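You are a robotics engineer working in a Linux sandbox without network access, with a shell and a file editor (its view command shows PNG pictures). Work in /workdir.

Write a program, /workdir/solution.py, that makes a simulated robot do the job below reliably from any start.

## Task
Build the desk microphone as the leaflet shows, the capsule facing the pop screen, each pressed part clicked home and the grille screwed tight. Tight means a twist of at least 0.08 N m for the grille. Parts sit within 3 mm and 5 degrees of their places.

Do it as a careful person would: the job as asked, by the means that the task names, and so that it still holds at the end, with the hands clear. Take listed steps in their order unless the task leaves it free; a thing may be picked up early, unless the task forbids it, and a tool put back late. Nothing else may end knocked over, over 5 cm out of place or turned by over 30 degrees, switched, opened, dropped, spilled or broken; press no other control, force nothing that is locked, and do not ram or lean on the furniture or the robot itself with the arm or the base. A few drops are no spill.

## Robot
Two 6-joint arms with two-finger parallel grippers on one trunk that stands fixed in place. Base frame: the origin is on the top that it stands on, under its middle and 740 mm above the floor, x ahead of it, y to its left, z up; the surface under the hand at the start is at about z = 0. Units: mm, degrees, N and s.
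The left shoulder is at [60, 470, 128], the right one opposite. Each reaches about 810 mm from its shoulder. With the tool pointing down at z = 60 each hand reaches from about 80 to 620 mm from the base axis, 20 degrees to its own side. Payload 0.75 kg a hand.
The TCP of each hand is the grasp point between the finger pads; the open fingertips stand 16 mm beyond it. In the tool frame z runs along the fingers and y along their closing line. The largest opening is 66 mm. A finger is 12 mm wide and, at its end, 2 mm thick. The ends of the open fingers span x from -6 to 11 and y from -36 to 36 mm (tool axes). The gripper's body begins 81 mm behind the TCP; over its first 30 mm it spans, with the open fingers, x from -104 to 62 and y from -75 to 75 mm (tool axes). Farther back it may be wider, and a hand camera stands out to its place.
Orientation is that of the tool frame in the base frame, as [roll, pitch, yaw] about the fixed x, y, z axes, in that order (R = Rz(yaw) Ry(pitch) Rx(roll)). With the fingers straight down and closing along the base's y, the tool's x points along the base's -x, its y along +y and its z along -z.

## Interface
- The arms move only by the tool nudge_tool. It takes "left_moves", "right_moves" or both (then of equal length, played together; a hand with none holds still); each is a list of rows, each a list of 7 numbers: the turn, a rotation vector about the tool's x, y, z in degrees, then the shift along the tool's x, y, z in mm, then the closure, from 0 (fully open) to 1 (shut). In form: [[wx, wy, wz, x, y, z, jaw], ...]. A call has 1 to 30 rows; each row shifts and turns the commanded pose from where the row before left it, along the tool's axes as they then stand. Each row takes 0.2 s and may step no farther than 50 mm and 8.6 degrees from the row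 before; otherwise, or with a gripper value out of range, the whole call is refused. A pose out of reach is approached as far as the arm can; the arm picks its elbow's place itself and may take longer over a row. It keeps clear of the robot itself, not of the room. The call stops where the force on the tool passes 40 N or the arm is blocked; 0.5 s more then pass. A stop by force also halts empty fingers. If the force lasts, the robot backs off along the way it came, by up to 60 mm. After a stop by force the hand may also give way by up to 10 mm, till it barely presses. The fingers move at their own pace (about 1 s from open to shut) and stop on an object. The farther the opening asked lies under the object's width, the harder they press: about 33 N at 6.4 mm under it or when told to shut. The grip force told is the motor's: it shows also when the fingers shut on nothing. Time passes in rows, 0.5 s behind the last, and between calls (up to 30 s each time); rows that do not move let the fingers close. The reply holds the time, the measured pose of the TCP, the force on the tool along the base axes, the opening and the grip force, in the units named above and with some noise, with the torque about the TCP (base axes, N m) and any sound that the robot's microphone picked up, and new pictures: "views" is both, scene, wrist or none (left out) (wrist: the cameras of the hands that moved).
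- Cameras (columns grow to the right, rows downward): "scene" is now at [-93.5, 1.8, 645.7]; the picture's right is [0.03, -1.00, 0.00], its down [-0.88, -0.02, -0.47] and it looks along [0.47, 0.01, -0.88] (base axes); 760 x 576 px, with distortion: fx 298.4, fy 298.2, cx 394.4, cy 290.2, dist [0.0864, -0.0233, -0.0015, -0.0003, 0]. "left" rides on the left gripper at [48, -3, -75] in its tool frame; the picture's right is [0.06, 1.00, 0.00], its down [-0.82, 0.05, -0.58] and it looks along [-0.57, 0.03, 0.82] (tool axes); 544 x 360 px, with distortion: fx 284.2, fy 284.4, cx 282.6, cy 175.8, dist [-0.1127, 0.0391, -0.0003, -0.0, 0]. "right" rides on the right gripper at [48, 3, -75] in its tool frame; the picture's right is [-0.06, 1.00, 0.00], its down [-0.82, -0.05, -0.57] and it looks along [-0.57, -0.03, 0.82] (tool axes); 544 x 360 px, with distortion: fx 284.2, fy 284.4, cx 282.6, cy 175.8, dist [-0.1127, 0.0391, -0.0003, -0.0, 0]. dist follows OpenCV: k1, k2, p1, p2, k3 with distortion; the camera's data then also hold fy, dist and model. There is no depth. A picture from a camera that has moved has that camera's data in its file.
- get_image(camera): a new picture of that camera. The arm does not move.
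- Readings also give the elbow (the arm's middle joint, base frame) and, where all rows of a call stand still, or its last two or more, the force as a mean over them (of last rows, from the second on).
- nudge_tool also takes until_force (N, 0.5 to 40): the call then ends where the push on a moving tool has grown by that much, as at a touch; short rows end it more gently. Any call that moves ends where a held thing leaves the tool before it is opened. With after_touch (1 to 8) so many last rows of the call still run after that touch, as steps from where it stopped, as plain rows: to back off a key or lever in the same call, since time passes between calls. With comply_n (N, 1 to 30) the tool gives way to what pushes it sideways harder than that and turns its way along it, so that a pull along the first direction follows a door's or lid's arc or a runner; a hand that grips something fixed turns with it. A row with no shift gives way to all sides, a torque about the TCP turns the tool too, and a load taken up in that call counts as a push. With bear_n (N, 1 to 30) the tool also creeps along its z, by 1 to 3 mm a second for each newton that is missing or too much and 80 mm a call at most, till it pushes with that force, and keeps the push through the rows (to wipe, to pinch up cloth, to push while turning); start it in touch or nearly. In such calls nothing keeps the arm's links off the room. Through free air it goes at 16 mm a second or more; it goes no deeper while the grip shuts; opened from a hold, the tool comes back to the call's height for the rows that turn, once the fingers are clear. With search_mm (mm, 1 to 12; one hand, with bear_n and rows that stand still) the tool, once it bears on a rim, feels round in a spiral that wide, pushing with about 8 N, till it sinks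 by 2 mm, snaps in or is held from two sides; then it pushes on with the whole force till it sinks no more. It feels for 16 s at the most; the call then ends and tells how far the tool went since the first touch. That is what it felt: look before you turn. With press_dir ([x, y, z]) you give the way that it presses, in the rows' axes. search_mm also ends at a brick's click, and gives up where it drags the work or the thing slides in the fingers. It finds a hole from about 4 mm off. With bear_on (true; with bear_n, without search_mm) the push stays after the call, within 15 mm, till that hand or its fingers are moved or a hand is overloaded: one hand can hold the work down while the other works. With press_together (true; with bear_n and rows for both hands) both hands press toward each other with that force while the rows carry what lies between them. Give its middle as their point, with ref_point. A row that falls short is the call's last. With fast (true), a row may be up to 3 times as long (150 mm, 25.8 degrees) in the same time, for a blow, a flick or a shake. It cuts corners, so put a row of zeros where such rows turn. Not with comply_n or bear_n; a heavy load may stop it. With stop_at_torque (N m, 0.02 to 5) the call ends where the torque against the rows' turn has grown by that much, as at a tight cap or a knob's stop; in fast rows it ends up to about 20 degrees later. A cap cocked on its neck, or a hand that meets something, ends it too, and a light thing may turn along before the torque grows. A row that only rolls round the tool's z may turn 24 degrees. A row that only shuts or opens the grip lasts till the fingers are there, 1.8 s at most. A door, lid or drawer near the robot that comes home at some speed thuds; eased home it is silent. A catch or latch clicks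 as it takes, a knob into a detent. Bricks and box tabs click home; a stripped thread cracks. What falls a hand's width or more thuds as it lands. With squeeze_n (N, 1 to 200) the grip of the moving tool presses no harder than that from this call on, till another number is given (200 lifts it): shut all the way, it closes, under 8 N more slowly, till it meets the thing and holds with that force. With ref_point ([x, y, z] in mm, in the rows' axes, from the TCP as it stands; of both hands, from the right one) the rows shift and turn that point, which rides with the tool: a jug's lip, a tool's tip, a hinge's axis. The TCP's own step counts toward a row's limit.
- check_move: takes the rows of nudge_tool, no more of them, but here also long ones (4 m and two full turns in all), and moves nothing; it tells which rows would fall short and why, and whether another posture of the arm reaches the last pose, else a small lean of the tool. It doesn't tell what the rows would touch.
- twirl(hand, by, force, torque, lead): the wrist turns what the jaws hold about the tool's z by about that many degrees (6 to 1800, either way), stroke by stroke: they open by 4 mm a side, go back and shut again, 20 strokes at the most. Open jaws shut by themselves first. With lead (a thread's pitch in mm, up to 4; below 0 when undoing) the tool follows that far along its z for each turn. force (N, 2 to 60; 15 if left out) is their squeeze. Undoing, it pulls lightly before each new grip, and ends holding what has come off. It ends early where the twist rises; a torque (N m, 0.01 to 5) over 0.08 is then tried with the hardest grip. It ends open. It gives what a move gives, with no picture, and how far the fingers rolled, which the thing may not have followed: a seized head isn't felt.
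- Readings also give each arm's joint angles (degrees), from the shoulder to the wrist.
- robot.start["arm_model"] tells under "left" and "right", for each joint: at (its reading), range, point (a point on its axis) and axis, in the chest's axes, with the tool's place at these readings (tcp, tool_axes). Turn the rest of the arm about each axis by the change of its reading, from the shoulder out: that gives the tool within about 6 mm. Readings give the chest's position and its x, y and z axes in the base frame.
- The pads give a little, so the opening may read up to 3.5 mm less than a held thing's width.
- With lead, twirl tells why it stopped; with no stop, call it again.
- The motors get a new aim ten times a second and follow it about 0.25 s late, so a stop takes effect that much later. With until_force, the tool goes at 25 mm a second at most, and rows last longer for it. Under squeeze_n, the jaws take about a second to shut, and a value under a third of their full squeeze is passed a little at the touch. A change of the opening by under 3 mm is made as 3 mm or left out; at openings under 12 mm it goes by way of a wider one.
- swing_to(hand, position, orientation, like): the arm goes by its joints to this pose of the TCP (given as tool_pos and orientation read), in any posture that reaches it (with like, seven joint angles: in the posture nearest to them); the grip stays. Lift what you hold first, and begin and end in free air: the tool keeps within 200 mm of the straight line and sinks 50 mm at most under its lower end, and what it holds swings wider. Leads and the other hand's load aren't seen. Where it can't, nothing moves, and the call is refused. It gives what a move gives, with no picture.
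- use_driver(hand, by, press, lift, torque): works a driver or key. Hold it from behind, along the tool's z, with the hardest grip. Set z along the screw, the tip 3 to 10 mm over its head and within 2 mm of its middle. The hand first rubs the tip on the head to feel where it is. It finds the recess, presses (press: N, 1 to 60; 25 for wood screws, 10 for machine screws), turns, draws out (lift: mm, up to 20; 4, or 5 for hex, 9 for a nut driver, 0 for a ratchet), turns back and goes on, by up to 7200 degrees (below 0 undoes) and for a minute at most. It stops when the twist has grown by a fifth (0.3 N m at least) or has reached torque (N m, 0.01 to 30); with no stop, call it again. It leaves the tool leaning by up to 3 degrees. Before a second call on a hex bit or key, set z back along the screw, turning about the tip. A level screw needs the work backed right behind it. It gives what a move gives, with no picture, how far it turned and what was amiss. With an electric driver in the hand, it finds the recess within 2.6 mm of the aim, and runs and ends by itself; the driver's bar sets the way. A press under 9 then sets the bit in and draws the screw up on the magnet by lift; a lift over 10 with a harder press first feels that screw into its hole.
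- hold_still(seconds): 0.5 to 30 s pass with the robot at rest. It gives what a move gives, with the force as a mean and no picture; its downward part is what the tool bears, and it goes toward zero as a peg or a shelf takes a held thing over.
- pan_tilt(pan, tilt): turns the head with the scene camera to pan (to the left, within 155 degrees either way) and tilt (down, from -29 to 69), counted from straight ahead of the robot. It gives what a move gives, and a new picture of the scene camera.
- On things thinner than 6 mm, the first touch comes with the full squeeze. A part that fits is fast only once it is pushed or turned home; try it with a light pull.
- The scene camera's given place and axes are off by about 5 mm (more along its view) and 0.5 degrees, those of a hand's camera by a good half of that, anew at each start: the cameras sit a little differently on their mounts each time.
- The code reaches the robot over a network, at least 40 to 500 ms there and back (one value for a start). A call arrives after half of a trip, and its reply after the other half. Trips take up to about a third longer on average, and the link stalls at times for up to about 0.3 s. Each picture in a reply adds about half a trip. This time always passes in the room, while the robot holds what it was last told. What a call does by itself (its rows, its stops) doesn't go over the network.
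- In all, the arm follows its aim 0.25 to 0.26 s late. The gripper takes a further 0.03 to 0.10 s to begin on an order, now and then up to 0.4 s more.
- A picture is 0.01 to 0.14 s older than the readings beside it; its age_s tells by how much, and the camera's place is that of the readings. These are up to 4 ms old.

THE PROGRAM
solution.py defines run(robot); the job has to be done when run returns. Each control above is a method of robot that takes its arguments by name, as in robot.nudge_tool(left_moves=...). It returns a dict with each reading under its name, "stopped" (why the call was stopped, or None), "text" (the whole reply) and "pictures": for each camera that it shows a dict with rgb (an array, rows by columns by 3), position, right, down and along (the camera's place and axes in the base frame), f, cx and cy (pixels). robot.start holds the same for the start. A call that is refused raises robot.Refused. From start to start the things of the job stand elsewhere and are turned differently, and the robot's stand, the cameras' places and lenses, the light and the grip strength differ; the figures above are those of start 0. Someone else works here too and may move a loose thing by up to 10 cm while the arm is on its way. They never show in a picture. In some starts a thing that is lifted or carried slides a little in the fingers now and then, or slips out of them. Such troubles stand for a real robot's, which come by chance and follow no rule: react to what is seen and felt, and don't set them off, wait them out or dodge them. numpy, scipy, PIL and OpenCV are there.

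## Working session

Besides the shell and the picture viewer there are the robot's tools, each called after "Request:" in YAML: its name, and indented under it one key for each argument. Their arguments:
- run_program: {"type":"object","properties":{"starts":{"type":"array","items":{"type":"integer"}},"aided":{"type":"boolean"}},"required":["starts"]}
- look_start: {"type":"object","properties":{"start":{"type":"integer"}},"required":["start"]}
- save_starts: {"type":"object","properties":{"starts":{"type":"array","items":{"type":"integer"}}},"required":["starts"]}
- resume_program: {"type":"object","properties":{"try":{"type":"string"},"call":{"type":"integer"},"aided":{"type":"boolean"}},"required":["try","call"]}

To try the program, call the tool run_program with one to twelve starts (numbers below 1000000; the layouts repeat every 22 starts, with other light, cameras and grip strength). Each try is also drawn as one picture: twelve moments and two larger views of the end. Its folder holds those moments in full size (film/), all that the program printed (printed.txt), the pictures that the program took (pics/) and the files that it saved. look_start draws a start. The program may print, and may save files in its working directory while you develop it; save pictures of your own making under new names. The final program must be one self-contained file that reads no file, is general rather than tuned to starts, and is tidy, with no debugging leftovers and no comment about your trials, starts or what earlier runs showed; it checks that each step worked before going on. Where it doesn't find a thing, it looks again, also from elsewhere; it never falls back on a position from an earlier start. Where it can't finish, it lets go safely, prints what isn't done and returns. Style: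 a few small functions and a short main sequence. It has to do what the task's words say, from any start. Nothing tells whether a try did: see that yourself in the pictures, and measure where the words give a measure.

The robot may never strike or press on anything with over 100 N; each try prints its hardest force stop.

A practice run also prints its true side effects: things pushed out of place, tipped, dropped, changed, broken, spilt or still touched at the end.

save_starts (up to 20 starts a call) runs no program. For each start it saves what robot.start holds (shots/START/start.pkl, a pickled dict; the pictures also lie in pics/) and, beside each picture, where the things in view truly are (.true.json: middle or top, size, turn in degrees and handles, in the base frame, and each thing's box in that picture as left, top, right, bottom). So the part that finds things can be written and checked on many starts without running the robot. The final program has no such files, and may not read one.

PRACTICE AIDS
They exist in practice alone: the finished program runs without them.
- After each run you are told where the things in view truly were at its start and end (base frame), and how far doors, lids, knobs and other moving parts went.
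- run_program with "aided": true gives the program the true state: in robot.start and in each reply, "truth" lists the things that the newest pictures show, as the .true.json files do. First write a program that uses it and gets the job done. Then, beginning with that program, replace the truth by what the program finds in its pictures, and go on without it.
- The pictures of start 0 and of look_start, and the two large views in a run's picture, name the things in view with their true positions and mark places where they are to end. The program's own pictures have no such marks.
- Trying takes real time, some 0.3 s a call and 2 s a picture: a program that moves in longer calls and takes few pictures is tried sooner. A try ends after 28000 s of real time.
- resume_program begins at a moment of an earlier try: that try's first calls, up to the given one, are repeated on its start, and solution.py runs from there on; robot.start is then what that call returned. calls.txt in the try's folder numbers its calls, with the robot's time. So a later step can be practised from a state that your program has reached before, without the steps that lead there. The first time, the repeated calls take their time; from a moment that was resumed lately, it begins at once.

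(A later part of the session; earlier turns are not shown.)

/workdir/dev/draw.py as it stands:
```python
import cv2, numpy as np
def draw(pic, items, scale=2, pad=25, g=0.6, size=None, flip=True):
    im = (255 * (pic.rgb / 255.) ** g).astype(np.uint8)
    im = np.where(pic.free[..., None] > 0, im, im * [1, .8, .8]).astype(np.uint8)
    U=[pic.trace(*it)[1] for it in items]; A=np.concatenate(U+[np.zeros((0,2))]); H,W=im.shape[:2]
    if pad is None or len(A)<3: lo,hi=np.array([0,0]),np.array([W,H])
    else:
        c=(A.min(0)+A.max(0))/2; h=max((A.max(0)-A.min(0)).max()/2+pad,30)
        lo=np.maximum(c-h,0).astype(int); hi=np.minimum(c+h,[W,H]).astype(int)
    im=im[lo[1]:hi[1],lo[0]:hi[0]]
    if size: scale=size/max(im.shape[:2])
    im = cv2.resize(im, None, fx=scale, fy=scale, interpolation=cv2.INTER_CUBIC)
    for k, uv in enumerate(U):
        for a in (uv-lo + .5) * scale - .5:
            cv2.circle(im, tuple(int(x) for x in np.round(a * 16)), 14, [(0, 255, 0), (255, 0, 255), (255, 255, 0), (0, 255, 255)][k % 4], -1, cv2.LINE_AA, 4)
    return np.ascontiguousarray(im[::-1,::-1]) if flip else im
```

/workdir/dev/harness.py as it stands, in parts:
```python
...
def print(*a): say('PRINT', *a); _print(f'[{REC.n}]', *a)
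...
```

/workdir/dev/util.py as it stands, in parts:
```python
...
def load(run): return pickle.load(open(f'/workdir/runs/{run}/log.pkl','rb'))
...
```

```bash
cd /workdir; cat src/60_* src/70_*
```

```text
# ---------------------------------------------------------------- an arm

UPPER_ARM, FOREARM, HAND = np.array([59.6, 0, 300]), 300, 199.8
LOWEST, HIGHEST = np.array([-165, -98, 22, -168, 12, -168]), np.array([165, 66, 172, 168, 121, 168])
PARKED = np.array([0, -14, 90, 0, 104, 0.0])
PLAY = np.array([0.16, 0.9, 0.35, 0.08, 0.25, 0.2])  # how far friction keeps a moving joint behind its command
STIFFNESS = np.array([300, 300, 300, 60, 120, 60])  # N m per radian
LIGHT, HARD = 12, 31  # N: the push that slides a part on, and the one that clicks it home
MOUNTS = {'left': [-28.07, -26.48, 83.6, 48, -3, -75], 'right': [-26.9, -28.55, 90.16, 48, 3, -75]}
FINGER_BALLS = np.array([[1.5, 1, 15, 1], [7.5, 1, 15, 1], [4, 2.5, 9, 4], [3, 4.5, 0, 7], [2, 8, -16, 11],
                         [13, 12, -33, 11], [-9, 12, -33, 11], [18, 15, -51, 12], [-15, 15, -51, 12], [0, 16, -66, 17]])
HAND_BALLS = np.array([[7, -64, -84, 17], [-8, -64, -84, 17], [7, 64, -84, 17], [-8, 64, -84, 17],
                       [0, -34, -92, 23], [0, 34, -92, 23], [0, 0, -102, 28], [46, -9, -90, 17], [46, 9, -90, 17],
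                       [-45, 0, -114, 22], [-70, 0, -118, 25], [-90, -9, -111, 22], [-90, 9, -111, 22],
                       [0, 0, -135, 36], [0, 0, -170, 34], [0, 0, -200, 34]])


def drawn_in(joints):
    """The posture that faces the same way with the hand drawn in as when parked."""
    return PARKED + joints * [1, 0, 0, 0, 0, 1]


class Arm:
    """Moves one arm by its joints. Poses are true ones: the readings corrected by the calibration."""

    def __init__(self, robot, side, belief):
        self.robot, self.side, self.sign = robot, side, {'left': -1, 'right': 1}[side]
        self.shoulder = np.array([60, -470 * self.sign, 128.0])
        self.offsets = belief.unknown(np.zeros(6), [2, 2, 2.5, 4, 4, 4])
        self.flange = belief.unknown([0, 0, 0, -1, 0, -1], [0.3, 0.3, 0.3, 0.7, 0.5, 0.7])
        self.mount = twist(np.array(MOUNTS[side]))
        self.jaw, self.slack = 0.0, np.zeros(6)  # slack: the command less the reading
        self.clicks = 0  # the fits that it heard snap home, less those that popped out again
        self.load, self.held, self.width = None, None, 0  # what it holds, its pose in the tool and its width
        self.read(robot.start)

    # kinematics

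    def links(self, joints):
        """The frames of the forearm and of the tool."""
        q1, q2, q3, q4, q5, q6 = np.moveaxis(joints * [self.sign, 1, 1, self.sign, 1, self.sign], -1, 0)
        forearm = pose(self.shoulder) @ turn(Z, q1) @ turn(Y, q2) @ pose(UPPER_ARM) @ turn(Y, q3)
        return forearm, forearm @ shift(z=FOREARM) @ turn(Z, q4) @ turn(Y, q5) @ turn(Z, q6) @ shift(z=HAND)

    def angles(self, T):
        """The inverse of links, with the elbow up and the wrist bent down."""
        x, y, z = np.moveaxis(T[..., :3, 3] - HAND * T[..., :3, 2] - self.shoulder, -1, 0)
        upper, far, crank = np.linalg.norm(UPPER_ARM), np.sqrt(x * x + y * y + z * z), heading(UPPER_ARM[::-2])
        elbow = np.arccos(np.clip((far ** 2 - upper ** 2 - FOREARM ** 2) / (2 * upper * FOREARM), -1, 1))
        q1, q3 = heading((x, y)), np.degrees(elbow) + crank
        q2 = heading((z, np.hypot(x, y))) - heading((upper + FOREARM * np.cos(elbow), FOREARM * np.sin(elbow))) - crank
        M = np.moveaxis(turn(Y, -q2 - q3) @ turn(Z, -q1) @ T, (-2, -1), (0, 1))
        q4, q5, q6 = heading(M[:, 2]), np.degrees(np.arccos(M[2, 2].clip(-1, 1))), heading((-M[2, 0], M[2, 1]))
        return np.stack([self.sign * q1, q2, q3, self.sign * q4, q5, self.sign * q6], -1)

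    def tool(self, joints=None):
        joints = self.joints if joints is None else joints
        return self.links(joints + self.offsets.value)[1] @ twist(self.flange.value)

    def camera(self):
        return self.tool() @ self.mount

    def solve(self, T):
        return self.angles(T @ inv(twist(self.flange.value))) - self.offsets.value

    def strain(self, joints):
        """A cost that grows toward the joints' limits and is infinite beyond them."""
        room = np.minimum(joints - LOWEST, HIGHEST - joints)
        room[..., 2] = np.minimum(room[..., 2], room[..., 2] + self.offsets.value[2])
        cost = 3 * (np.maximum(1 - room / 20, 0) ** 2).sum(-1) + ((joints[..., [3, 5]] / [70, 200]) ** 2).sum(-1)
        wrist = apply(self.links(joints)[0], [FOREARM * Z])[..., 0, :] - self.shoulder
        ahead = (wrist * turn(Z, self.sign * joints[..., 0])[..., :3, 0]).sum(-1)
        return np.where((room.min(-1) > 0) & (ahead > 70), cost, np.inf)

    def balls(self, joints, opening, load=np.zeros((0, 3))):
        """Centres and radii of balls that fill the arm and cover the points of its load."""
        fingers = FINGER_BALLS + [0, opening / 2, 0, 0]
        hand = np.vstack([fingers, fingers * [1, -1, 1, 1], HAND_BALLS, np.c_[load, np.zeros(len(load))]])
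        forearm = apply(self.links(joints + self.offsets.value)[0], np.outer(np.arange(0, FOREARM, 43), Z))
        return np.concatenate([apply(self.tool(joints), hand[:, :3]), forearm], -2), np.r_[hand[:, 3], [35] * 7]

    def lever(self, point):
        """How a point that rides with the tool moves with each joint, in mm per degree."""
        here = apply(self.tool(), [point])
        return (apply(self.tool(self.joints + 0.01 * np.eye(6)), [point]) - here)[:, 0].T / 0.01

    # readings and moves

    def read(self, reply):
        axes = Rotation.from_euler('xyz', reply[self.side + '_orientation'], degrees=True).as_matrix()
        self.joints = self.angles(pose(reply[self.side + '_tool_pos'], axes))
        self.force = np.array(reply[self.side + '_contact_force'])
        self.opening, self.reply = reply[self.side + '_opening'], reply
        self.clicks += reply.get('heard', '').count('snap') - reply.get('heard', '').count('pop')
        return reply

    def picture(self):
        self.command([self.joints + self.slack], views='wrist')
        picture = Picture(self.reply['pictures'][self.side])
        picture.camera = self.camera()
        picture.mask_fingers(inv(self.mount), self.opening)
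        return picture

    def find_mount(self):
        """Places the camera by the edges of the fingers in its picture."""
        picture = Picture(self.robot.start['pictures'][self.side])
        edges = [Wire([(c[k], c[k + 1]) for c in finger_corners(self.opening) for k in (0, 2, 3)])]
        prior, covariance = inv(self.mount), np.diag(np.array([0.3, 0.3, 0.3, 4, 4, 4]) ** 2)
        fits = [picture.refine(edges, prior @ shift(*v), prior, covariance, (8, 5, 3, 2, 1.5))
                for v in itertools.product((-4, 0, 4), (-3, 0, 3), (-4, 0, 4))]
        self.mount = inv(max(fits, key=lambda f: f[0])[1])

    def rows(self, commands):
        poses = self.links(np.array(commands))[1]
        return [[*between(a, b).tolist(), self.jaw] for a, b in zip(poses, poses[1:])]

    def barred(self, path):
        """The places on a path, from 0 to 1, where the robot says that it would fall short."""
        picks = np.linspace(len(path) - 1, 0, min(len(path), 30)).round().astype(int)[::-1]
        rows = self.rows([self.joints + self.slack, *path[picks]])
        text = self.robot.check_move(**{self.side + '_moves': rows})['text']
        short = re.search(r'fall short: row ([\d, ]+)', text)
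        return [int(row) / len(picks) for row in short[1].split(',')] if short else []

    def command(self, commands, **options):
        """Plays joint commands; tells whether they ran to their end."""
        path = [self.joints + self.slack]
        for goal in commands:
            path.extend(self.pace(path[-1], goal, 45))
        for k in range(0, len(path) - 1, 30):
            batch = path[k:k + 31]
            self.read(self.robot.nudge_tool(**{self.side + '_moves': self.rows(batch)}, **options))
            stopped = self.reply['stopped'] or 'out of reach' in self.reply['text']
            self.slack = np.zeros(6) if stopped else batch[-1] - self.joints
            if self.load and ('left the tool' in str(stopped) or self.opening < 0.6 * self.width):
                part, self.load = self.load, None
                part.astray = True
                raise Trouble(f'the {part.name} slipped out of the fingers')
            if stopped:
                return False
        return True

    def follow(self, path):
        """Goes through free air along a path of joint angles, leading each joint by its play."""
        steps = np.diff([self.joints, *path], axis=0)
        leads, lead = [], self.slack.clip(-PLAY, PLAY)
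        for step in steps:
            lead = np.where(abs(step) > 0.03, PLAY * np.sign(step), lead)
            leads.append(lead)
        before = self.joints
        if not self.command([self.joints + leads[0], *(np.array(path) + leads)]):
            raise Trouble(f'the {self.side} arm was stopped: {self.reply["stopped"] or "out of reach"}')
        ran = (abs(self.joints - before) > 0.3) & (abs(steps[-1]) > 0.1)
        self.slack = np.where(ran, lead, self.slack.clip(-PLAY, PLAY))

    def pace(self, a, b, step=36):
        """The joint angles on the way from a to b, a row apart."""
        tools = self.links(np.linspace(a, b, 9))[1]
        turned, shifted = 8 * np.max([np.linalg.norm(between(A, B).reshape(2, 3), axis=1)
                                      for A, B in zip(tools, tools[1:])], 0)
        return np.linspace(a, b, int(max(5.5 * turned, shifted) / step) + 2)[1:]

    def line(self, target, step=12):
        """Moves the tool in a straight line."""
        start = self.tool()
        way = between(start, target)
        count = int(max(np.linalg.norm(way[:3]) / 4, np.linalg.norm(way[3:]) / step)) + 1
        path = self.solve(np.array([start @ twist(way * (k + 1) / count) for k in range(count)]))
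        if abs(path - path.clip(LOWEST, HIGHEST)).max() > 5 or abs(np.diff([self.joints, *path], axis=0)).max() > 25:
            raise Trouble(f'the {self.side} arm does not reach far enough')
        self.follow(path)

    def settle(self, target, point=PAD, tolerance=0.6, away=Z):
        """Brings a point that rides with the tool to where the target pose has it.

        The joints stick, so every try backs away and comes in by the same stroke, aimed anew by the last miss.
        It ends where it touches something.
        """
        goal = self.solve(target)
        back = self.solve(pose(10 * away) @ target) - goal
        play = PLAY * np.where(back > -0.01, 1, -1)
        aim = goal - play
        for gain in (1, 0.6, 0.6, 0.5, 0.5, 0.5, 0.5, 0):
            stroke = [aim + share * back for share in (1, 0.5, 0.15, 0, 0)]
            if not self.command([self.joints + play, *[aim + back + 2.4 * play] * 2, *stroke]):
                raise Trouble(f'the {self.side} arm was stopped')
            miss = (apply(target, [point]) - apply(self.tool(), [point]))[0]
            miss -= 0.6 * (miss @ away) * away
            askew = angle_between(self.tool(), target)
            if max(np.linalg.norm(miss), askew / 1.5) < tolerance or np.linalg.norm(self.force) > LIGHT:
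                return
            aim = aim + gain * (goal - self.joints)

    def press(self, point, depth, firm=-np.inf, wiggle=0):
        """Lowers a point that rides with the tool by depth, or a little beyond.

        It ends at a click or at a light resistance, after turning by wiggle either way.
        Within firm of the depth it pushes hard.
        """
        def height():
            return apply(self.tool(), [point])[0, 2]

        start, top, clicks = self.links(self.joints + self.slack)[1], height(), self.clicks
        sunk, push, step, turns = 0, 0, 2.5, [-2 * wiggle, wiggle] if wiggle else []
        for _ in range(50):
            limit = HARD if depth - sunk < firm else LIGHT
            spent = push > 1.6 * limit or self.force[2] > (limit if push > 4 else HARD)
            if self.clicks > clicks or sunk > depth + 3.5 or (spent and not (turns and limit == LIGHT)):
                break
            if spent:
                start = start @ pose(point) @ twist([*turns.pop() * start[2, :3], 0, 0, 0]) @ pose(-point)
                push -= 4
            spring = np.degrees(np.degrees(self.lever(point)[2]) / 1000 * -push / STIFFNESS)
            if not self.command([self.angles(shift(z=-sunk - step) @ start) + spring]):
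                break
            gained = top - height() - sunk
            sunk += gained
            push = push + 4 if gained < 0.35 * step else max(push - 2.5 * max(gained - step, 0), 0)
            step = np.clip(min(1.5 * gained, (depth - sunk) / 2), 2, 7)

    def relax(self):
        """Takes the spring out of the joints, bit by bit as long as they still push."""
        for _ in range(8):
            if self.force[2] > 5:
                self.command([self.joints + self.slack * max(1 - 0.8 / (abs(self.slack).max() + 1e-6), 0)])
        self.slack = self.slack.clip(-PLAY, PLAY)
        self.command([self.joints])

    def grip(self, opening, **options):
        self.jaw = float(np.clip(1 - opening / WIDEST, 0, 1))
        self.read(self.robot.nudge_tool(**{self.side + '_moves': [[0] * 6 + [self.jaw]]}, **options))


# ---------------------------------------------------------------- the bench

POLE = [Solid(116, 0, 14), Solid(92, 0, 82), Solid(44, 0, 700, shift(12) @ turn(Y, -15))]
BASE = [Solid(210, 0, 80), Solid(140, 80, 160)]
WALL = [Solid((3000, 300), 0, 900, shift(y=270))]  # what may stand behind the leaflet
RAISES = np.array([[0, a, b, 0, -a - b, 0] for a in (0, -5, -12, -22, -36, -50) for b in (0, -10, -25, -45, 15, 35)])
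LIFTS = np.array([shift(z=up) for up in (0, 40, 100, 200)])
RETREATS = np.array([shift(z=-back) for back in (0, 40, 100)])
STEPS = np.array(list(itertools.product(*[(-2, 0, 2)] * 3, *[(-4, 0, 4)] * 2, [0])))


def ways_out(arm, joints, gaps, climbs):
    """Postures near the given one: raised, drawn back, and in so many small steps toward wider gaps."""
    tools = LIFTS[:, None] @ arm.tool(joints) @ RETREATS
    postures = [*joints + RAISES[1:], *arm.solve(tools.reshape(-1, 4, 4)[1:])]
    for _ in range(climbs):
        options = joints + STEPS
        joints = options[(gaps(options) - 3 * arm.strain(options).clip(0, 99)).argmax()]
        postures.append(joints)
    return np.clip(postures, LOWEST + 1, HIGHEST - 1)


class Bench:
    """The two arms and all that stands between them."""

    def __init__(self, robot):
        self.robot, self.belief = robot, Belief()
        self.arms = [Arm(robot, side, self.belief) for side in ('left', 'right')]
        self.foot, self.rack, self.leaflet, self.parts = make_foot(), make_rack(), make_leaflet(), make_parts()
        self.loose = [self.foot, self.leaflet, self.rack, *sorted(self.parts, key=Thing.plainness)]
        self.standing = []  # the things whose places are known
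        for thing in self.loose:
            thing.spot = self.belief.unknown(np.zeros(6), np.zeros(6))

    def put(self, thing, rest, spot, sigma):
        """Notes that a thing stands at a spot: x, y, yaw and, unless it lies flat on the table, lift and lean."""
        thing.rest = rest
        thing.spot.reset([*spot, 0, 0, 0][:6], [*sigma, 0, 0, 0][:6])
        if thing not in self.standing:
            self.standing.append(thing)

    def place(self, thing, T, rest, sigma):
        """Notes that a thing was found at T, resting in that way."""
        spot = T @ inv(rest)
        free_turn = len(thing.turns) > 2 and abs(rest[2, 2]) > 0.9
        self.put(thing, rest, [*spot[:2, 3], heading(spot[:, 0]), spot[2, 3]], [sigma, sigma, 0 if free_turn else 4])

    def lose(self, part):
        """Notes that a part is not where it was thought to be, and may lie any way up."""
        part.astray = True
        if part in self.standing:
            self.standing.remove(part)

    def leave(self, thing, T):
        """Notes that a thing was let go at T."""
        middle = apply(T, thing.points()).mean(0)
        self.put(thing, shift(*-middle) @ T, [*middle[:2], 0, middle[2]], [1.5, 1.5, 1.5, 1.5, 2, 2])

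    def join(self, part):
        """Notes that a part is now one with the foot; where it has a slot, the next part has to be turned like it."""
        if part.slot:
            askew = between(self.foot.pose() @ self.seat(part, part.pose()), part.pose())[2].clip(-3, 3)
            for each in self.parts[self.parts.index(part):][:2]:
                each.seat = each.seat @ turn(Z, askew)
        for arm in self.arms:
            arm.clicks *= not part.clicks
        self.loose.remove(part)
        self.standing.remove(part)
        self.foot.fitted += tuple(moved(part.shape, part.seat))

    def clicked(self):
        """Whether one more fit is home than when the last part that clicks was joined."""
        return sum(arm.clicks for arm in self.arms) > 0

    def seat(self, part, T):
        """Of the poses in which a part may sit on the foot, the nearest to T."""
        seats = part.seat @ turn(Z, part.turns)
        return seats[angle_between(self.foot.pose() @ seats, T).argmin()]

    def seated(self, part):
        """Whether a part stands on its seat, or so little above it as it does before it is made fast."""
        if part not in self.standing:
            return False
        miss = between(self.foot.pose() @ self.seat(part, part.pose()), part.pose())
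        return np.linalg.norm(miss[:2]) < 6 and np.linalg.norm(miss[3:5]) < 4 and abs(miss[5]) < part.play + 1

    def holder(self):
        return next((arm for arm in self.arms if arm.load), None)

    def other(self, arm):
        return self.arms[arm is self.arms[0]]

    def fixed(self):
        return POLE + [solid for arm in self.arms for solid in moved(BASE, shift(*arm.shoulder[:2]))]

    def solids(self, skip=()):
        return [solid for thing in self.standing if thing not in skip for solid in thing.placed()]

    # keeping clear

    def clearance(self, arm, joints, opening, load=np.zeros((0, 3)), skip=(), support=None, tips=0):
        """The smallest gap between the arm and the things, for each of the postures.

        The fingers count as that much farther from the table and from the support as tips says.
        """
        centres, radii = arm.balls(joints, opening, load)
        gap = centres[..., 2]
        for solid in support.placed() if support in self.standing else ():
            gap = np.minimum(gap, solid.distance(centres))
        gap = gap + tips * (radii < 12)
        wall = moved(WALL, self.leaflet.pose()) if self.leaflet in self.standing else []
        for solid in self.fixed() + wall + self.solids([*skip, support]):
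            gap = np.minimum(gap, solid.distance(centres))
        return (gap - radii).min(-1)

    def apart(self, arm, joints, opening, load=np.zeros((0, 3))):
        """The smallest gap between the arm in these postures and the other one as it stands."""
        other = self.other(arm)
        (a, ra), (b, rb) = arm.balls(joints, opening, load), other.balls(other.joints, other.opening)
        return (np.linalg.norm(a[..., None, :] - b, axis=-1) - ra[:, None] - rb).min((-1, -2))

    def route(self, arm, goal, margin=25, climbs=0):
        """A path of joint angles to the goal that keeps clear, by way of raised or drawn back postures where needed."""
        load = apply(arm.held, arm.load.points()) if arm.load else np.zeros((0, 3))
        ends = np.array([arm.joints, goal])

        def gaps(path):
            return np.minimum(self.clearance(arm, path, arm.opening, load), self.apart(arm, path, arm.opening, load))

        def clear(path):
            away = np.linalg.norm(arm.tool(path)[:, None, :3, 3] - arm.tool(ends)[:, :3, 3], axis=-1)
            return gaps(path) >= np.minimum((tight + 0.15 * away).min(1), margin)

        tight = np.minimum(gaps(ends) - 1.5, margin)
        vias = np.vstack([PARKED, *(ways_out(arm, end, gaps, climbs) for end in ends)])
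        nodes = np.vstack([ends, vias[np.isfinite(arm.strain(vias)) & clear(vias)]])
        lengths, known, refusals = np.linalg.norm(nodes - nodes[:, None], axis=-1) + 5, set(), 0
        while refusals < 15:
            total, onward = dijkstra(lengths, indices=1, return_predecessors=True)
            if np.isinf(total[0]):
                break
            legs = [(0, onward[0])]
            while legs[-1][1] != 1:
                legs.append((legs[-1][1], onward[legs[-1][1]]))
            for a, b in sorted(set(legs) - known, key=min):
                if not clear(np.linspace(nodes[a], nodes[b], int(abs(nodes[a] - nodes[b]).max() / 1.5) + 2)).all():
                    break
                known.add((a, b))
            else:
                paths = [arm.pace(nodes[a], nodes[b]) for a, b in legs]
                path = np.vstack(paths)
                barred = arm.barred(path)
                if not barred:
                    return path
                a, b = legs[np.searchsorted(np.cumsum([len(part) for part in paths]), barred[0] * len(path) - 0.5)]
                refusals += 1
            lengths[a, b] = lengths[b, a] = np.inf
        if margin > 8:
            return self.route(arm, goal, margin / 2 if climbs else margin, 20)
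        raise Trouble(f'the {arm.side} arm finds no clear way')

    def park(self, arm):
        if abs(arm.joints - PARKED)[:3].max() > 15:
            arm.follow(self.route(arm, PARKED))

    def go(self, arm, target, margin=25):
        self.park(self.other(arm))
        arm.follow(self.route(arm, arm.solve(target), margin))

    # looking

    def look(self, arm, thing, picture=None, needed=SEEN):
        """Fits a standing thing in the hand's picture and learns from it; tells whether it is there.

        A poor fit is tried again with more doubt about the arm, and the doubt stays if that fits far better.
        """
        picture, unknowns = picture or arm.picture(), [arm.offsets, arm.flange, thing.spot]
        cover = moved(self.solids([thing]), inv(arm.camera()))
        cover += moved(arm.load.shape, inv(arm.mount) @ arm.held) if arm.load else []

        def model():
            return inv(arm.camera()) @ thing.pose()

        def fit(doubt):
            arm.offsets.loosen([doubt] * 6)
            prior, _, covariance = self.belief.predict(model, unknowns)
            return *thing.fit(picture, prior, covariance, cover), prior, self.belief.covariance.copy()

        best = fit(0.03)
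        if best[0] < GOOD:
            thing.spot.loosen([1.5, 1.5, 1, 0, 0, 0])
            second = fit(0.5)
            best = second if second[0] > max(best[0] + 0.14, GOOD) else best
        quality, seen, covariance, prior, self.belief.covariance = best
        if quality < needed:
            return False
        if thing.slot:  # a turn about its own axis says nothing about the arm
            thing.rest = thing.rest @ turn(Z, between(prior, seen)[2])
        self.belief.learn(model, unknowns, seen, covariance)
        return True

    def review(self, arm, part, picture=None):
        """Looks at the foot and at a part on it; tells whether both are there and the part hides what it should."""
        picture, foot = picture or arm.picture(), self.foot
        if not (self.look(arm, foot, picture) and self.look(arm, part, picture)):
            return False
        view = inv(arm.camera())
        return picture.shows_through(foot.solids(), view @ foot.pose(), moved(part.placed(), view)) < 0.36

    def viewpoints(self, arm, point, distance, thing, margin):
        """Clear tool poses, with their costs, that show the point past the fingertips: easy and new ones first."""
        sight = turn(Y, -16)[:3, 2] * distance + arm.mount[:3, 3]
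        poses = np.array([pose(point) @ turn(Z, a) @ turn(Y, 106 + slope) @ pose(-sight)
                          for a in ANY_TURN for slope in (53, 68, 83)])
        joints = arm.solve(poses)
        cost = arm.strain(joints) + abs(joints - arm.joints).max(-1) / 60
        cost += np.where(self.clearance(arm, joints, arm.opening) < margin, np.inf, 0)
        for T in thing.views if thing else ():
            cost += 4 * np.maximum(1 - angle_between(T, poses) / 80, 0)
        sights = np.linspace((poses @ arm.mount)[:, :3, 3], point, 25)
        for solid in self.fixed() + self.solids([thing]):
            cost += 3 * (solid.distance(sights).min(0) < 12)
        return [(cost[k], poses[k]) for k in np.argsort(cost) if np.isfinite(cost[k])]
```

```bash
cd /workdir; cat src/80_*; cat dev/harness.py dev/t5.py dev/build.sh
```

```text
# ---------------------------------------------------------------- choosing grasps

BACK_OFF = 45  # how far behind a grasp the hand stops to look
HOVER = 18  # how far above everything a part is brought over its seat
FINGER_FACE = np.linspace(np.linspace([-0.5, 0, 15], [9.2, 0, 15], 9), np.linspace([-15, 0, -25], [17, 0, -25], 9), 11)


def fits_hand(part, grasp):
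    """Whether a part in this grasp is clear of the hand's body, and of the fingers but for where they pinch it."""
    faces = FINGER_FACE.reshape(-1, 3) + Y * (grasp.width / 2 + 0.7)
    points = apply(grasp.pose, np.vstack([HAND_BALLS[:, :3], faces, faces * [1, -1, 1]]))
    needed = np.r_[HAND_BALLS[:, 3] + 6, np.zeros(2 * len(faces))]
    return all((solid.distance(points) > needed).all() for solid in part.shape)


def holds(bench, part, T, grasps, support=None, lift=25):
    """The ways to hold a part at T, coming from behind and going up by lift: {(arm, grasp): [(cost, tool), ...]}."""
    found = {}
    for arm, grasp in itertools.product(bench.arms, grasps):
        for tool in T @ turn(Z, part.turns) @ grasp.pose:
            if tool[2, 2] < 0.1 and np.linalg.norm(tool[:3, 3] - HAND * tool[:3, 2] - arm.shoulder) < 610:
                found.setdefault((arm, grasp.opening), []).append((grasp, tool))
    ways = {}
    for (arm, opening), options in found.items():
        tools = np.array([tool for _, tool in options])
        joints = arm.solve(np.array([tools, tools @ shift(z=-BACK_OFF), shift(z=lift) @ tools]))
        cost = arm.strain(joints).max(0) + np.where(np.ptp(joints, axis=0).max(-1) < 40, 0, np.inf)
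        cost += 12 * np.maximum((tools @ arm.mount)[:, 2, 2] + 0.4, 0)  # a camera that looks up misses the table
        which = np.isfinite(cost)
        touch = bench.clearance(arm, joints[:, which], opening, skip=[part]).min(0)
        room = bench.clearance(arm, joints[:, which], opening, skip=[part], support=support, tips=20).min(0)
        cost[which] += 16 * np.maximum(1 - room / 22, 0) ** 3 + np.select([touch < -5, touch < -0.5], [np.inf, 15])
        for k in np.argsort(cost)[:np.isfinite(cost).sum()]:
            ways.setdefault((arm, options[k][0]), []).append((cost[k], tools[k]))
    return ways


@dataclass
class Carry:
    cost: float
    arm: Arm
    grasp: Grasp
    start: np.ndarray  # the tool's pose at the pick
    goal: np.ndarray  # and where it lets go
    tip: float = None  # how the part is to rest on the table; None: it goes to its seat


def carries(starts, goals, tip=None):
    """The ways for one hand to get from the starts to the goals, the easiest first."""
    found = []
    for arm, grasp in [key for key in starts if key in goals]:
        for (a, start), (b, goal) in itertools.product(starts[arm, grasp][:4], goals[arm, grasp][:3]):
            swing = abs(arm.solve(start) - arm.solve(goal)).max() / 200
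            found.append(Carry((grasp.cost if tip is None else 0) + a + b + swing, arm, grasp, start, goal, tip))
    return sorted(found, key=lambda carry: carry.cost)


def permitted(bench, arm, tool):
    """Whether the robot lets the hand come to this pose, and a little beyond, without meeting its own body."""
    bench.park(bench.other(arm))
    around = arm.solve(np.array([shift(x, y) @ tool for x, y in ((4, 0), (0, 4), (-4, 0), (0, -4))]))
    stops = arm.joints, drawn_in(arm.joints), drawn_in(around[0]), around[0]
    path = np.vstack([*(np.linspace(a, b, 8)[1:] for a, b in zip(stops, stops[1:])), around])
    return max(arm.barred(path), default=0) < 0.85


def first_permitted(bench, ways):
    known = {}
    for way in itertools.takewhile(lambda _: len(known) < 120, sorted(ways, key=lambda way: way.cost)):
        for tool in (way.start, way.goal):
            if (way.arm, tool.tobytes()) not in known:
                known[way.arm, tool.tobytes()] = permitted(bench, way.arm, tool)
            if not known[way.arm, tool.tobytes()]:
                break
        else:
            return way
    return None


def free_places(bench, part, tip):
    """Poses on the table, well clear of all else, where a part could be laid: the handiest first."""
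    rest, solids = part.resting(tip), bench.fixed() + bench.solids([part])
    yaws = (0,) if tip in (0, 180) else range(0, 360, 30)
    spots = np.array(list(itertools.product(range(60, 361, 20), range(-320, 321, 20), [15])))
    room = np.min([solid.distance(spots) for solid in solids], 0)
    merit, places = np.minimum(room, 90) - np.linalg.norm(spots - [220, 0, 0], axis=1) / 8, []
    while len(places) < 8 * len(yaws) and merit.max() > -np.inf:
        spot = spots[merit.argmax()]
        merit[np.linalg.norm(spots - spot, axis=1) < 70] = -np.inf
        places += [shift(*spot[:2]) @ turn(Z, yaw) @ rest for yaw in yaws]
    return [T for T in places if min(solid.distance(apply(T, part.points())).min() for solid in solids) > 15]


def relays(bench, part, tips, starts, seats):
    """The ways to lay a part on the table in the first of the tips from which its seat can be reached."""
    found = []
    for tip in tips:
        for T in free_places(bench, part, tip):
            there = holds(bench, part, T, dict.fromkeys(grasp for _, grasp in [*starts, *seats]))
            onward = carries(there, seats) if part.turn_shows(tip) else []
            for way in carries(starts, there, tip)[:4]:
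                way.cost += onward[0].cost + 4 if onward else 40 + tip
                found.append(way)
        if any(way.cost < 40 for way in found):
            break
    return found


def plan(bench, part, handicap=0):
    """The next carry: straight to the seat, else to a place on the table from which the seat is easier to reach.

    The handicap counts against the straight way.
    """
    seating, spare = ([grasp for grasp in group if fits_hand(part, grasp)] for group in (part.grasps, part.spare))
    holder = bench.holder()
    if holder:
        seating.append(Grasp(inv(holder.held), holder.width, handicap))
        starts = {(holder, seating[-1]): [(0, holder.tool())]}
    else:
        starts = holds(bench, part, part.pose(), seating + spare, bench.rack)
    seats = holds(bench, part, bench.foot.pose() @ part.seat, seating, bench.foot, part.depth + part.above + HOVER)
    straight = carries(starts, seats) if handicap < np.inf and part.turn_shows(lean(part.pose())) else []
    best = first_permitted(bench, straight)
    if best and best.cost < 9:
        return best
    best = first_permitted(bench, relays(bench, part, sorted(part.tips), starts, seats) + [best] * bool(best))
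    for tip in (70, 50, 25, 0) if holder else ():  # as flat as the hand can lay it
        best = best or first_permitted(bench, relays(bench, part, [tip], starts, {}))
    if best is None:
        raise Trouble(f'no hand can take the {part.name} further')
    return best




# ================================================================ development harness
import pickle, os, sys, time, traceback, glob
sys.path.insert(0, '/workdir/dev')
from draw import draw
np.set_printoptions(precision=2, suppress=True, linewidth=220)
TRUE = {'foot': 'microphone foot', 'rack': 'parts rack', 'leaflet': 'microphone leaflet'}
class Rec:
    def __init__(s, robot):
        s._r = robot; s.start = robot.start; s.Refused = robot.Refused; s.n = 0; s.t = robot.start['time']; s.truth = {}; s.note(robot.start); s.log = []; s.last=robot.start
    def note(s, r):
        for t in r.get('truth') or []: s.truth[t['name']] = t
    def __getattr__(s, n):
        if n.startswith('__'): raise AttributeError(n)
        f = getattr(s._r, n)
        def g(**k):
            if s.n > 1300: raise SystemError('too many calls')
            try: r = f(**k)
            except s.Refused as e: say('REFUSED', n, e); s.n += 1; raise
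            s.n += 1; s.t = r.get('time', s.t); s.note(r); s.last=r
            s.log.append((n, k, {a: b for a, b in r.items() if a != 'pictures'}))
            if r.get('heard'): say('   SOUND', r['heard'])
            if n == 'twirl': say('   twirl', r[k['hand'] + '_tool_pos'], r['stopped'], r.get('fingers rolled'))
            elif r.get('stopped'): say('   STOPPED', r['stopped'])
            return r
        return g
REC = None; FITS = []; SEARCHES = []
LOGF = None
def say(*a):
    global LOGF
    LOGF = LOGF or open('dev.txt', 'w')
    _print(f'[{REC.n} {REC.t:.0f}]' if REC else '', *a, file=LOGF, flush=True)
_print = print
def print(*a): say('PRINT', *a); _print(f'[{REC.n}]', *a)
def picdata(p): return dict(png=cv2.imencode('.png', p.rgb)[1], free=np.packbits(p.free), lens=p.lens, dist=p.distortion, camera=p.camera.copy())
def coverdata(cover): return [(c.round,c.half,c.frame,c.bore,c.mark) for c in cover]
_fit = Picture.fit
def fit(self, shape, prior, covariance, cover=(), tries=40):
    t = time.process_time(); out = _fit(self, shape, prior, covariance, cover, tries)
    if tries != 40: return out
    fr = sys._getframe(2); fr = sys._getframe(3) if fr.f_code.co_name == 'fit' else fr; name = getattr(sys._getframe(1).f_locals.get('self'), 'name', '?')
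    say(f'  fit{len(FITS)} {fr.f_code.co_name} {name} q={out[0]:.2f} d', between(prior, out[1]), 'prior', np.sqrt(np.diag(covariance)).round(1), f'{time.process_time()-t:.1f}s')
    im = draw(self, [(shape, out[1], cover)], size=400, pad=20)
    cv2.putText(im, f'{len(FITS)} {name} {out[0]:.2f}', (4, 16), 0, .55, (255, 255, 0), 1, cv2.LINE_AA)
    os.makedirs('fits', exist_ok=True); cv2.imwrite(f'fits/{len(FITS):03d}.jpg', im[..., ::-1])
    FITS.append(dict(picdata(self), name=name, fn=fr.f_code.co_name, prior=prior, cov=covariance, out=out, cover=coverdata(cover), n=REC.n))
    return out
Picture.fit = fit
traced_slot = Picture.slot_turn
def slot_turn(self, *a):
    r = traced_slot(self, *a)
    if sys._getframe(2).f_code.co_name != 'sharpen': say('      slot', r)
    return r
Picture.slot_turn = slot_turn
def truth_of(thing): return REC.truth.get(TRUE.get(thing.name, thing.name))
def miss(thing, T=None):
    t = truth_of(thing)
    if t is None: return '?'
    p = apply(thing.pose() if T is None else T, thing.points()); d = (p.min(0) + p.max(0)) / 2 - t['centre']
    return f'{np.linalg.norm(d[:2]):.0f}' + ('!!' if np.linalg.norm(d[:2]) > 20 and thing.name != 'leaflet' else '')
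def wrap(main):
    def run(robot):
        global REC
        REC = Rec(robot)
        try: main(REC)
        except Exception: say(traceback.format_exc()); _print(traceback.format_exc()[-900:])
        pickle.dump(FITS, open('fits.pkl', 'wb')); pickle.dump(REC.log, open('calls.pkl', 'wb'))
        _print('calls', REC.n, 'time', REC.t, 'cpu', round(time.process_time()))
    return run
Rec.__getstate__ = lambda s: {}
def traced(owner, name, after=None, before=None):
    f = owner[name] if isinstance(owner, dict) else getattr(owner, name)
    def g(*a, **k):
        if before: before(*a, **k)
        r = f(*a, **k)
        if after: after(r, *a, **k)
        return r
    if isinstance(owner, dict): owner[name] = g
    else: setattr(owner, name, g)
G = globals(); AIM = [None]
def _cmd(r, arm, commands, **k):
    extra = [l for l in arm.reply['text'].split('\n') if not re.match(r'(left_|right_|time|chest|head|left joints|right joints|truth|stops so far)', l) and l.strip()]
    if AIM[0] is not None:
        T, p = AIM[0]; say('     ', sys._getframe(2).f_code.co_name, 'off', apply(arm.tool(), [p])[0] - apply(T, [p])[0], 'rot', between(T, arm.tool())[:3].round(1), 'F', arm.force, 'op', arm.opening, *extra)
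    elif extra and 'views' not in k: say('     ', *extra)
traced(Arm, 'command', _cmd)
def _aim(arm, T, p=PAD, *a, **k): AIM[0] = (T, p)
def _noaim(*a, **k): AIM[0] = None
traced(Arm, 'settle', _noaim, _aim)
traced(Arm, 'press', _noaim, lambda arm, p, depth, *a, **k: (_aim(arm, shift(z=-depth) @ arm.tool(), p), say('    press', round(depth, 1))))
traced(Arm, 'follow', None, _noaim)
traced(Arm, 'grip', lambda r, arm, o, **k: say('    grip', round(o, 1), '->', arm.opening, arm.reply[arm.side + '_grasp_force']))
def show(w): return f'{w.cost:.1f} {w.arm.side} w{w.grasp.width} tip {w.tip} tilt {lean(w.start @ turn(X, 180)):.0f} {lean(w.goal @ turn(X, 180)):.0f} {w.arm.solve(w.start).round()} {w.arm.solve(w.goal).round()} to {w.goal[:3, 3].round()}'
traced(G, 'plan', lambda w, b, p, **k: say('  plan', show(w)))
for _n in ('pick', 'set_down', 'fit_on', 'push_home', 'screw_down', 'inspect', 'locate'):
    traced(G, _n, None, lambda b, p, *a, _n=_n: say(' ' + _n.upper(), p.name))
traced(G, 'sweep', None, lambda b, ps: [p for p in ps if p not in b.standing] and say(' SWEEP', [p.name for p in ps if p not in b.standing]))
def _best(r, s):
    r = r[0] if r else (0,)
    if r[0] > 0.1: say(f'    search {s.thing.name} {r[0]:.2f} at', r[1][:3, 3].round(), f'lean {lean(r[1]):.0f} miss', miss(s.thing, r[1]))
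    else: say(f'    search {s.thing.name} {r[0]:.2f}')
traced(Search, 'finds', _best)
traced(Bench, 'place', lambda r, b, t, T, rest, sg: sg == 3 and say('    placed', t.name, T[:3, 3].round(), f'lean {lean(T):.0f} miss', miss(t)))
traced(G, 'still_there', lambda r, b, p, t: r or t not in b.standing or say(f'    doubt {t.name} {t.score:.2f} miss', miss(t)))
HEAD = []
def _head(p, b, pan, tilt):
    say('   head', pan, tilt); HEAD.append((p, REC.n))
traced(G, 'head_picture', _head, lambda *a: _noaim())
def _survey(r, b):
    say('  survey', ' '.join(f'{t.name.split()[-1]}:' + (f'{t.score:.2f}/{miss(t)}' if t in b.standing else 'NONE') for t in b.loose))
    p, n = HEAD[0]; HEAD.clear(); os.makedirs('heads', exist_ok=True)
    cv2.imwrite(f'heads/{n:04d}.jpg', draw(p, [(t.solids(), inv(p.camera) @ t.pose()) for t in b.standing], scale=2, pad=None, flip=False)[..., ::-1])
traced(G, 'survey', _survey)
def _seated(r, b, p):
    if p in b.standing and sys._getframe(2).f_code.co_name == 'advance' and np.linalg.norm((p.pose() - b.foot.pose() @ p.seat)[:3, 3]) < 40:
        say('   seated', r, 'home', p.home, between(b.foot.pose() @ b.seat(p, p.pose()), p.pose()))
traced(Bench, 'seated', _seated)
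traced(Bench, 'join', lambda r, b, p: say('  JOINED', p.name, truth_of(p) and {k: v for k, v in truth_of(p).items() if k in ('centre', 'yaw', 'size')}))
class Pk(pickle.Pickler):
    def persistent_id(s, o):
        if o is REC: return 'REC'
        if isinstance(o, type) and G.get(o.__name__) is o and o.__name__ != 'Rotation': return o.__name__
class Up(pickle.Unpickler):
    def persistent_load(s, n): return G[n]
def checkpoint(bench, part):
    for arm in bench.arms: arm.reply = {a: b for a, b in arm.reply.items() if a != 'pictures'}
    k = bench.parts.index(part)
    with open(f'ck{k}.pkl', 'wb') as f: Pk(f).dump((bench, k, REC.n, REC.t))
    say(f'==== {k} {part.name}')
traced(G, 'install', None, checkpoint)
def restore(robot):
    """the newest checkpoint whose arms stand as the robot does now"""
    for path in sorted(glob.glob('/workdir/runs/*/ck*.pkl'), key=os.path.getmtime)[::-1][:900]:
        try: bench, k, n, t = Up(open(path, 'rb')).load()
        except Exception: continue
        if all(np.abs(np.array(a.reply[a.side + '_tool_pos']) - robot.start[a.side + '_tool_pos']).max() < 15 for a in bench.arms) and abs(t - robot.start['time']) < 1:
            robot.n = n; say('restored', path)
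            for old, new in zip([bench.foot, *bench.parts], [make_foot(), *make_parts()]):
                if old in bench.parts[k:]:
                    for key, v in new.__dict__.items():
                        if key not in ('spot', 'rest', 'home', 'fitted', 'laid', 'astray', 'not_at', 'score', 'views', 'wound', 'seat'): setattr(old, key, v)
            for a in bench.arms: a.__dict__.setdefault('clicks', 0)
            return bench, k
    raise Exception('no checkpoint')
_run = run
def main(robot):
    if robot.start['time'] == 0: return _run(robot)
    bench, k = restore(robot)
    try:
        for part in bench.parts[k:k + UPTO]: install(bench, part)
    except Trouble as t: print('Stopped', t)
    clear_hands(bench)
UPTO = 11
run = wrap(main)

#!/bin/bash
# build.sh [test file]: solution.py = sources + harness + test
cd /workdir; cat src/*.py > solution.py
if [ -n "$1" ]; then cat dev/harness.py "$1" >> solution.py; fi
python3 -m py_compile solution.py && wc -l solution.py
```

```bash
cd /workdir; grep -n -E "survey|search (bottom cup|grille)|placed|PRINT|SWEEP|INSPECT|====" runs/039_start112/dev.txt | cut -c1-220 | awk 'NR<=110'
```

```text
15:[3 9]     search grille 0.32 at [ 69. 335.  25.] lean 90 miss 668!!
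16:[3 9]     search bottom cup 0.34 at [ 80. 330.  -0.] lean 0 miss 8
20:[3 9]     search grille 0.32 at [ 69. 335.  25.] lean 90 miss 668!!
21:[3 9]     search bottom cup 0.33 at [ 80. 330.  -0.] lean 0 miss 8
23:[3 9]     search grille 0.32 at [ 69. 335.  25.] lean 90 miss 668!!
24:[3 9]     search bottom cup 0.00
25:[3 9]     search bottom cup 0.00
27:[4 36]     search bottom cup 0.00
28:[4 36]     search bottom cup 0.00
29:[4 36]     search bottom cup 0.00
30:[4 36]     search bottom cup 0.00
32:[5 43]     search bottom cup 0.00
33:[5 43]     search bottom cup 0.00
34:[5 43]     search bottom cup 0.00
35:[5 43]     search bottom cup 0.00
37:[6 51]     search bottom cup 0.27 at [424. 153.  -0.] lean 0 miss 388!!
38:[6 51]     search bottom cup 0.27 at [424. 153.  -0.] lean 0 miss 388!!
39:[6 51]     search bottom cup 0.27 at [424. 153.  -0.] lean 0 miss 388!!
40:[6 51]     search bottom cup 0.27 at [424. 153.  -0.] lean 0 miss 388!!
41:[6 51]   survey foot:0.48/8 leaflet:0.41/25 rack:0.54/12 screen:0.69/15 sleeve:0.60/6 deck:0.60/9 band:0.55/9 board:0.49/9 damper:0.65/9 capsule:0.47/10 knob:0.55/9 grille:0.32/668!! cup:0.27/388!! tube:0.45/8
61:[35 108]     search grille 0.37 at [ 71. 342.  25.] lean 90 miss 680!!
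62:[35 108]     search bottom cup 0.35 at [ 73. 338.  -0.] lean 0 miss 10
66:[35 108]     search grille 0.37 at [ 71. 342.  25.] lean 90 miss 680!!
67:[35 108]     search bottom cup 0.35 at [ 73. 338.  -0.] lean 0 miss 10
69:[35 108]     search grille 0.37 at [ 71. 342.  25.] lean 90 miss 680!!
70:[35 108]     search bottom cup 0.05
71:[35 108]     search bottom cup 0.05
73:[36 136]     search bottom cup 0.14 at [ 400. -265.   -0.] lean 0 miss 681!!
74:[36 136]     search bottom cup 0.14 at [ 400. -265.   -0.] lean 0 miss 681!!
75:[36 136]     search bottom cup 0.14 at [ 400. -265.   -0.] lean 0 miss 681!!
76:[36 136]     search bottom cup 0.14 at [ 400. -265.   -0.] lean 0 miss 681!!
78:[37 144]     search bottom cup 0.00
79:[37 144]     search bottom cup 0.00
80:[37 144]     search bottom cup 0.00
81:[37 144]     search bottom cup 0.00
83:[38 153]     search bottom cup 0.13 at [242. 103.  -0.] lean 0 miss 283!!
84:[38 153]     search bottom cup 0.13 at [242. 103.  -0.] lean 0 miss 283!!
85:[38 153]     search bottom cup 0.13 at [242. 103.  -0.] lean 0 miss 283!!
86:[38 153]     search bottom cup 0.13 at [242. 103.  -0.] lean 0 miss 283!!
88:[39 164]     search bottom cup 0.07
89:[39 164]     search bottom cup 0.07
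90:[39 164]     search bottom cup 0.07
91:[39 164]     search bottom cup 0.07
92:[39 164]   survey foot:0.50/7 leaflet:0.40/28 rack:0.53/8 screen:0.68/9 sleeve:0.60/6 deck:0.57/8 band:0.57/10 board:0.49/7 damper:0.65/11 capsule:0.47/6 knob:0.53/9 grille:0.37/680!! cup:NONE tube:0.45/9
93:[39 164]  SWEEP ['bottom cup']
94:[43 174]     search bottom cup 0.20 at [ 232. -157.    0.] lean 0 miss 517!!
95:[47 180]     search bottom cup 0.09
96:[53 190]     search bottom cup 0.00
97:[57 195]     search bottom cup 0.13 at [436. 237.   0.] lean 0 miss 367!!
98:[63 204]     search bottom cup 0.06
99:[67 209]     search bottom cup 0.21 at [  70. -101.    0.] lean 0 miss 439!!
100:[73 222]     search bottom cup 0.08
101:[77 228]     search bottom cup 0.04
102:[77 228] ==== 0 gain knob
105:[80 238]     search bottom cup 0.00
106:[80 238]     search bottom cup 0.00
107:[80 238]     search bottom cup 0.00
108:[80 238]     search bottom cup 0.00
110:[81 246]     search bottom cup 0.14 at [ 403. -268.   -0.] lean 0 miss 685!!
111:[81 246]     search bottom cup 0.14 at [ 403. -268.   -0.] lean 0 miss 685!!
112:[81 246]     search bottom cup 0.14 at [ 403. -268.   -0.] lean 0 miss 685!!
113:[81 246]     search bottom cup 0.14 at [ 403. -268.   -0.] lean 0 miss 685!!
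115:[82 255]     search bottom cup 0.00
116:[82 255]     search bottom cup 0.00
117:[82 255]     search bottom cup 0.00
118:[82 255]     search bottom cup 0.00
120:[83 262]     search bottom cup 0.12 at [242. 107.  -0.] lean 0 miss 281!!
121:[83 262]     search bottom cup 0.12 at [242. 107.  -0.] lean 0 miss 281!!
122:[83 262]     search bottom cup 0.12 at [242. 107.  -0.] lean 0 miss 281!!
123:[83 262]     search bottom cup 0.12 at [242. 107.  -0.] lean 0 miss 281!!
125:[84 273]     search bottom cup 0.07
126:[84 273]     search bottom cup 0.07
127:[84 273]     search bottom cup 0.07
128:[84 273]     search bottom cup 0.07
129:[84 273]   survey foot:0.49/7 leaflet:0.39/28 rack:0.54/8 screen:0.69/9 sleeve:0.60/6 deck:0.58/8 band:0.53/10 board:0.54/7 damper:0.65/11 capsule:0.47/6 knob:0.53/9 grille:0.30/680!! cup:NONE tube:0.46/9
130:[84 273]  INSPECT gain knob
133:[92 293]     placed gain knob [ 84. -73.  -0.] lean 0 miss 7
172:[131 355] ==== 1 stem tube
175:[134 364]     search bottom cup 0.00
176:[134 364]     search bottom cup 0.00
177:[134 364]     search bottom cup 0.00
178:[134 364]     search bottom cup 0.00
180:[135 372]     search bottom cup 0.00
181:[135 372]     search bottom cup 0.00
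182:[135 372]     search bottom cup 0.00
183:[135 372]     search bottom cup 0.00
185:[136 380]     search bottom cup 0.00
186:[136 380]     search bottom cup 0.00
187:[136 380]     search bottom cup 0.00
188:[136 380]     search bottom cup 0.00
190:[137 388]     search bottom cup 0.13 at [241.  93.  -0.] lean 0 miss 292!!
191:[137 388]     search bottom cup 0.13 at [241.  93.  -0.] lean 0 miss 292!!
192:[137 388]     search bottom cup 0.13 at [241.  93.  -0.] lean 0 miss 292!!
193:[137 388]     search bottom cup 0.13 at [241.  93.  -0.] lean 0 miss 292!!
195:[138 398]     search bottom cup 0.06
196:[138 398]     search bottom cup 0.06
197:[138 398]     search bottom cup 0.06
198:[138 398]     search bottom cup 0.06
199:[138 398]   survey foot:0.49/7 leaflet:0.41/28 rack:0.53/8 screen:0.69/9 sleeve:0.59/6 deck:0.55/8 band:0.54/10 board:0.52/7 damper:0.66/11 capsule:0.47/6 grille:0.34/680!! cup:NONE tube:0.46/9
200:[138 398]  INSPECT stem tube
202:[142 409]     placed stem tube [125. 208.   0.] lean 0 miss 5
253:[192 468] ==== 2 rubber damper
256:[195 477]     search bottom cup 0.00
257:[195 477]     search bottom cup 0.00
258:[195 477]     search bottom cup 0.00
259:[195 477]     search bottom cup 0.00
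261:[196 486]     search bottom cup 0.11 at [ 424. -267.   -0.] lean 0 miss 694!!
262:[196 486]     search bottom cup 0.11 at [ 424. -267.   -0.] lean 0 miss 694!!
263:[196 486]     search bottom cup 0.11 at [ 424. -267.   -0.] lean 0 miss 694!!
264:[196 486]     search bottom cup 0.11 at [ 424. -267.   -0.] lean 0 miss 694!!
```

```bash
cd /workdir; ls runs/039_start112/heads | head -30; python3 - <<'E'
import pickle,glob,numpy as np
LAY=pickle.load(open('/workdir/dev/layouts.pkl','rb'))
print(type(LAY), len(LAY))
k=list(LAY)[0] if isinstance(LAY,dict) else 0
print(LAY[k] if not isinstance(LAY[k],dict) else list(LAY[k].items())[:3])
E
```

```text
0003.jpg
0035.jpg
0080.jpg
0134.jpg
0195.jpg
0251.jpg
0296.jpg
0307.jpg
0322.jpg
0341.jpg
0359.jpg
0378.jpg
0398.jpg
0409.jpg
0431.jpg
0449.jpg
0464.jpg
<class 'list'> 22
[('microphone foot', {'name': 'microphone foot', 'centre': [213.0, 25.0, 37.0], 'size': [180.0, 110.0, 74.0], 'yaw': 124.0, 'tilt': 0, 'foot_top_z': [0.0, 74.0], 'box': [345, 268, 432, 340]}), ('stem tube', {'name': 'stem tube', 'centre': [50.0, 201.0, 15.0], 'size': [22.0, 22.0, 29.0], 'yaw': 50.0, 'tilt': 0, 'foot_top_z': [0.0, 29.0], 'box': [294, 361, 310, 376]}), ('rubber damper', {'name': 'rubber damper', 'centre': [171.0, 181.0, 6.0], 'size': [38.0, 38.0, 12.0], 'yaw': -154.0, 'tilt': 0, 'foot_top_z': [0.0, 12.0], 'box': [312, 309, 330, 326]})]
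```

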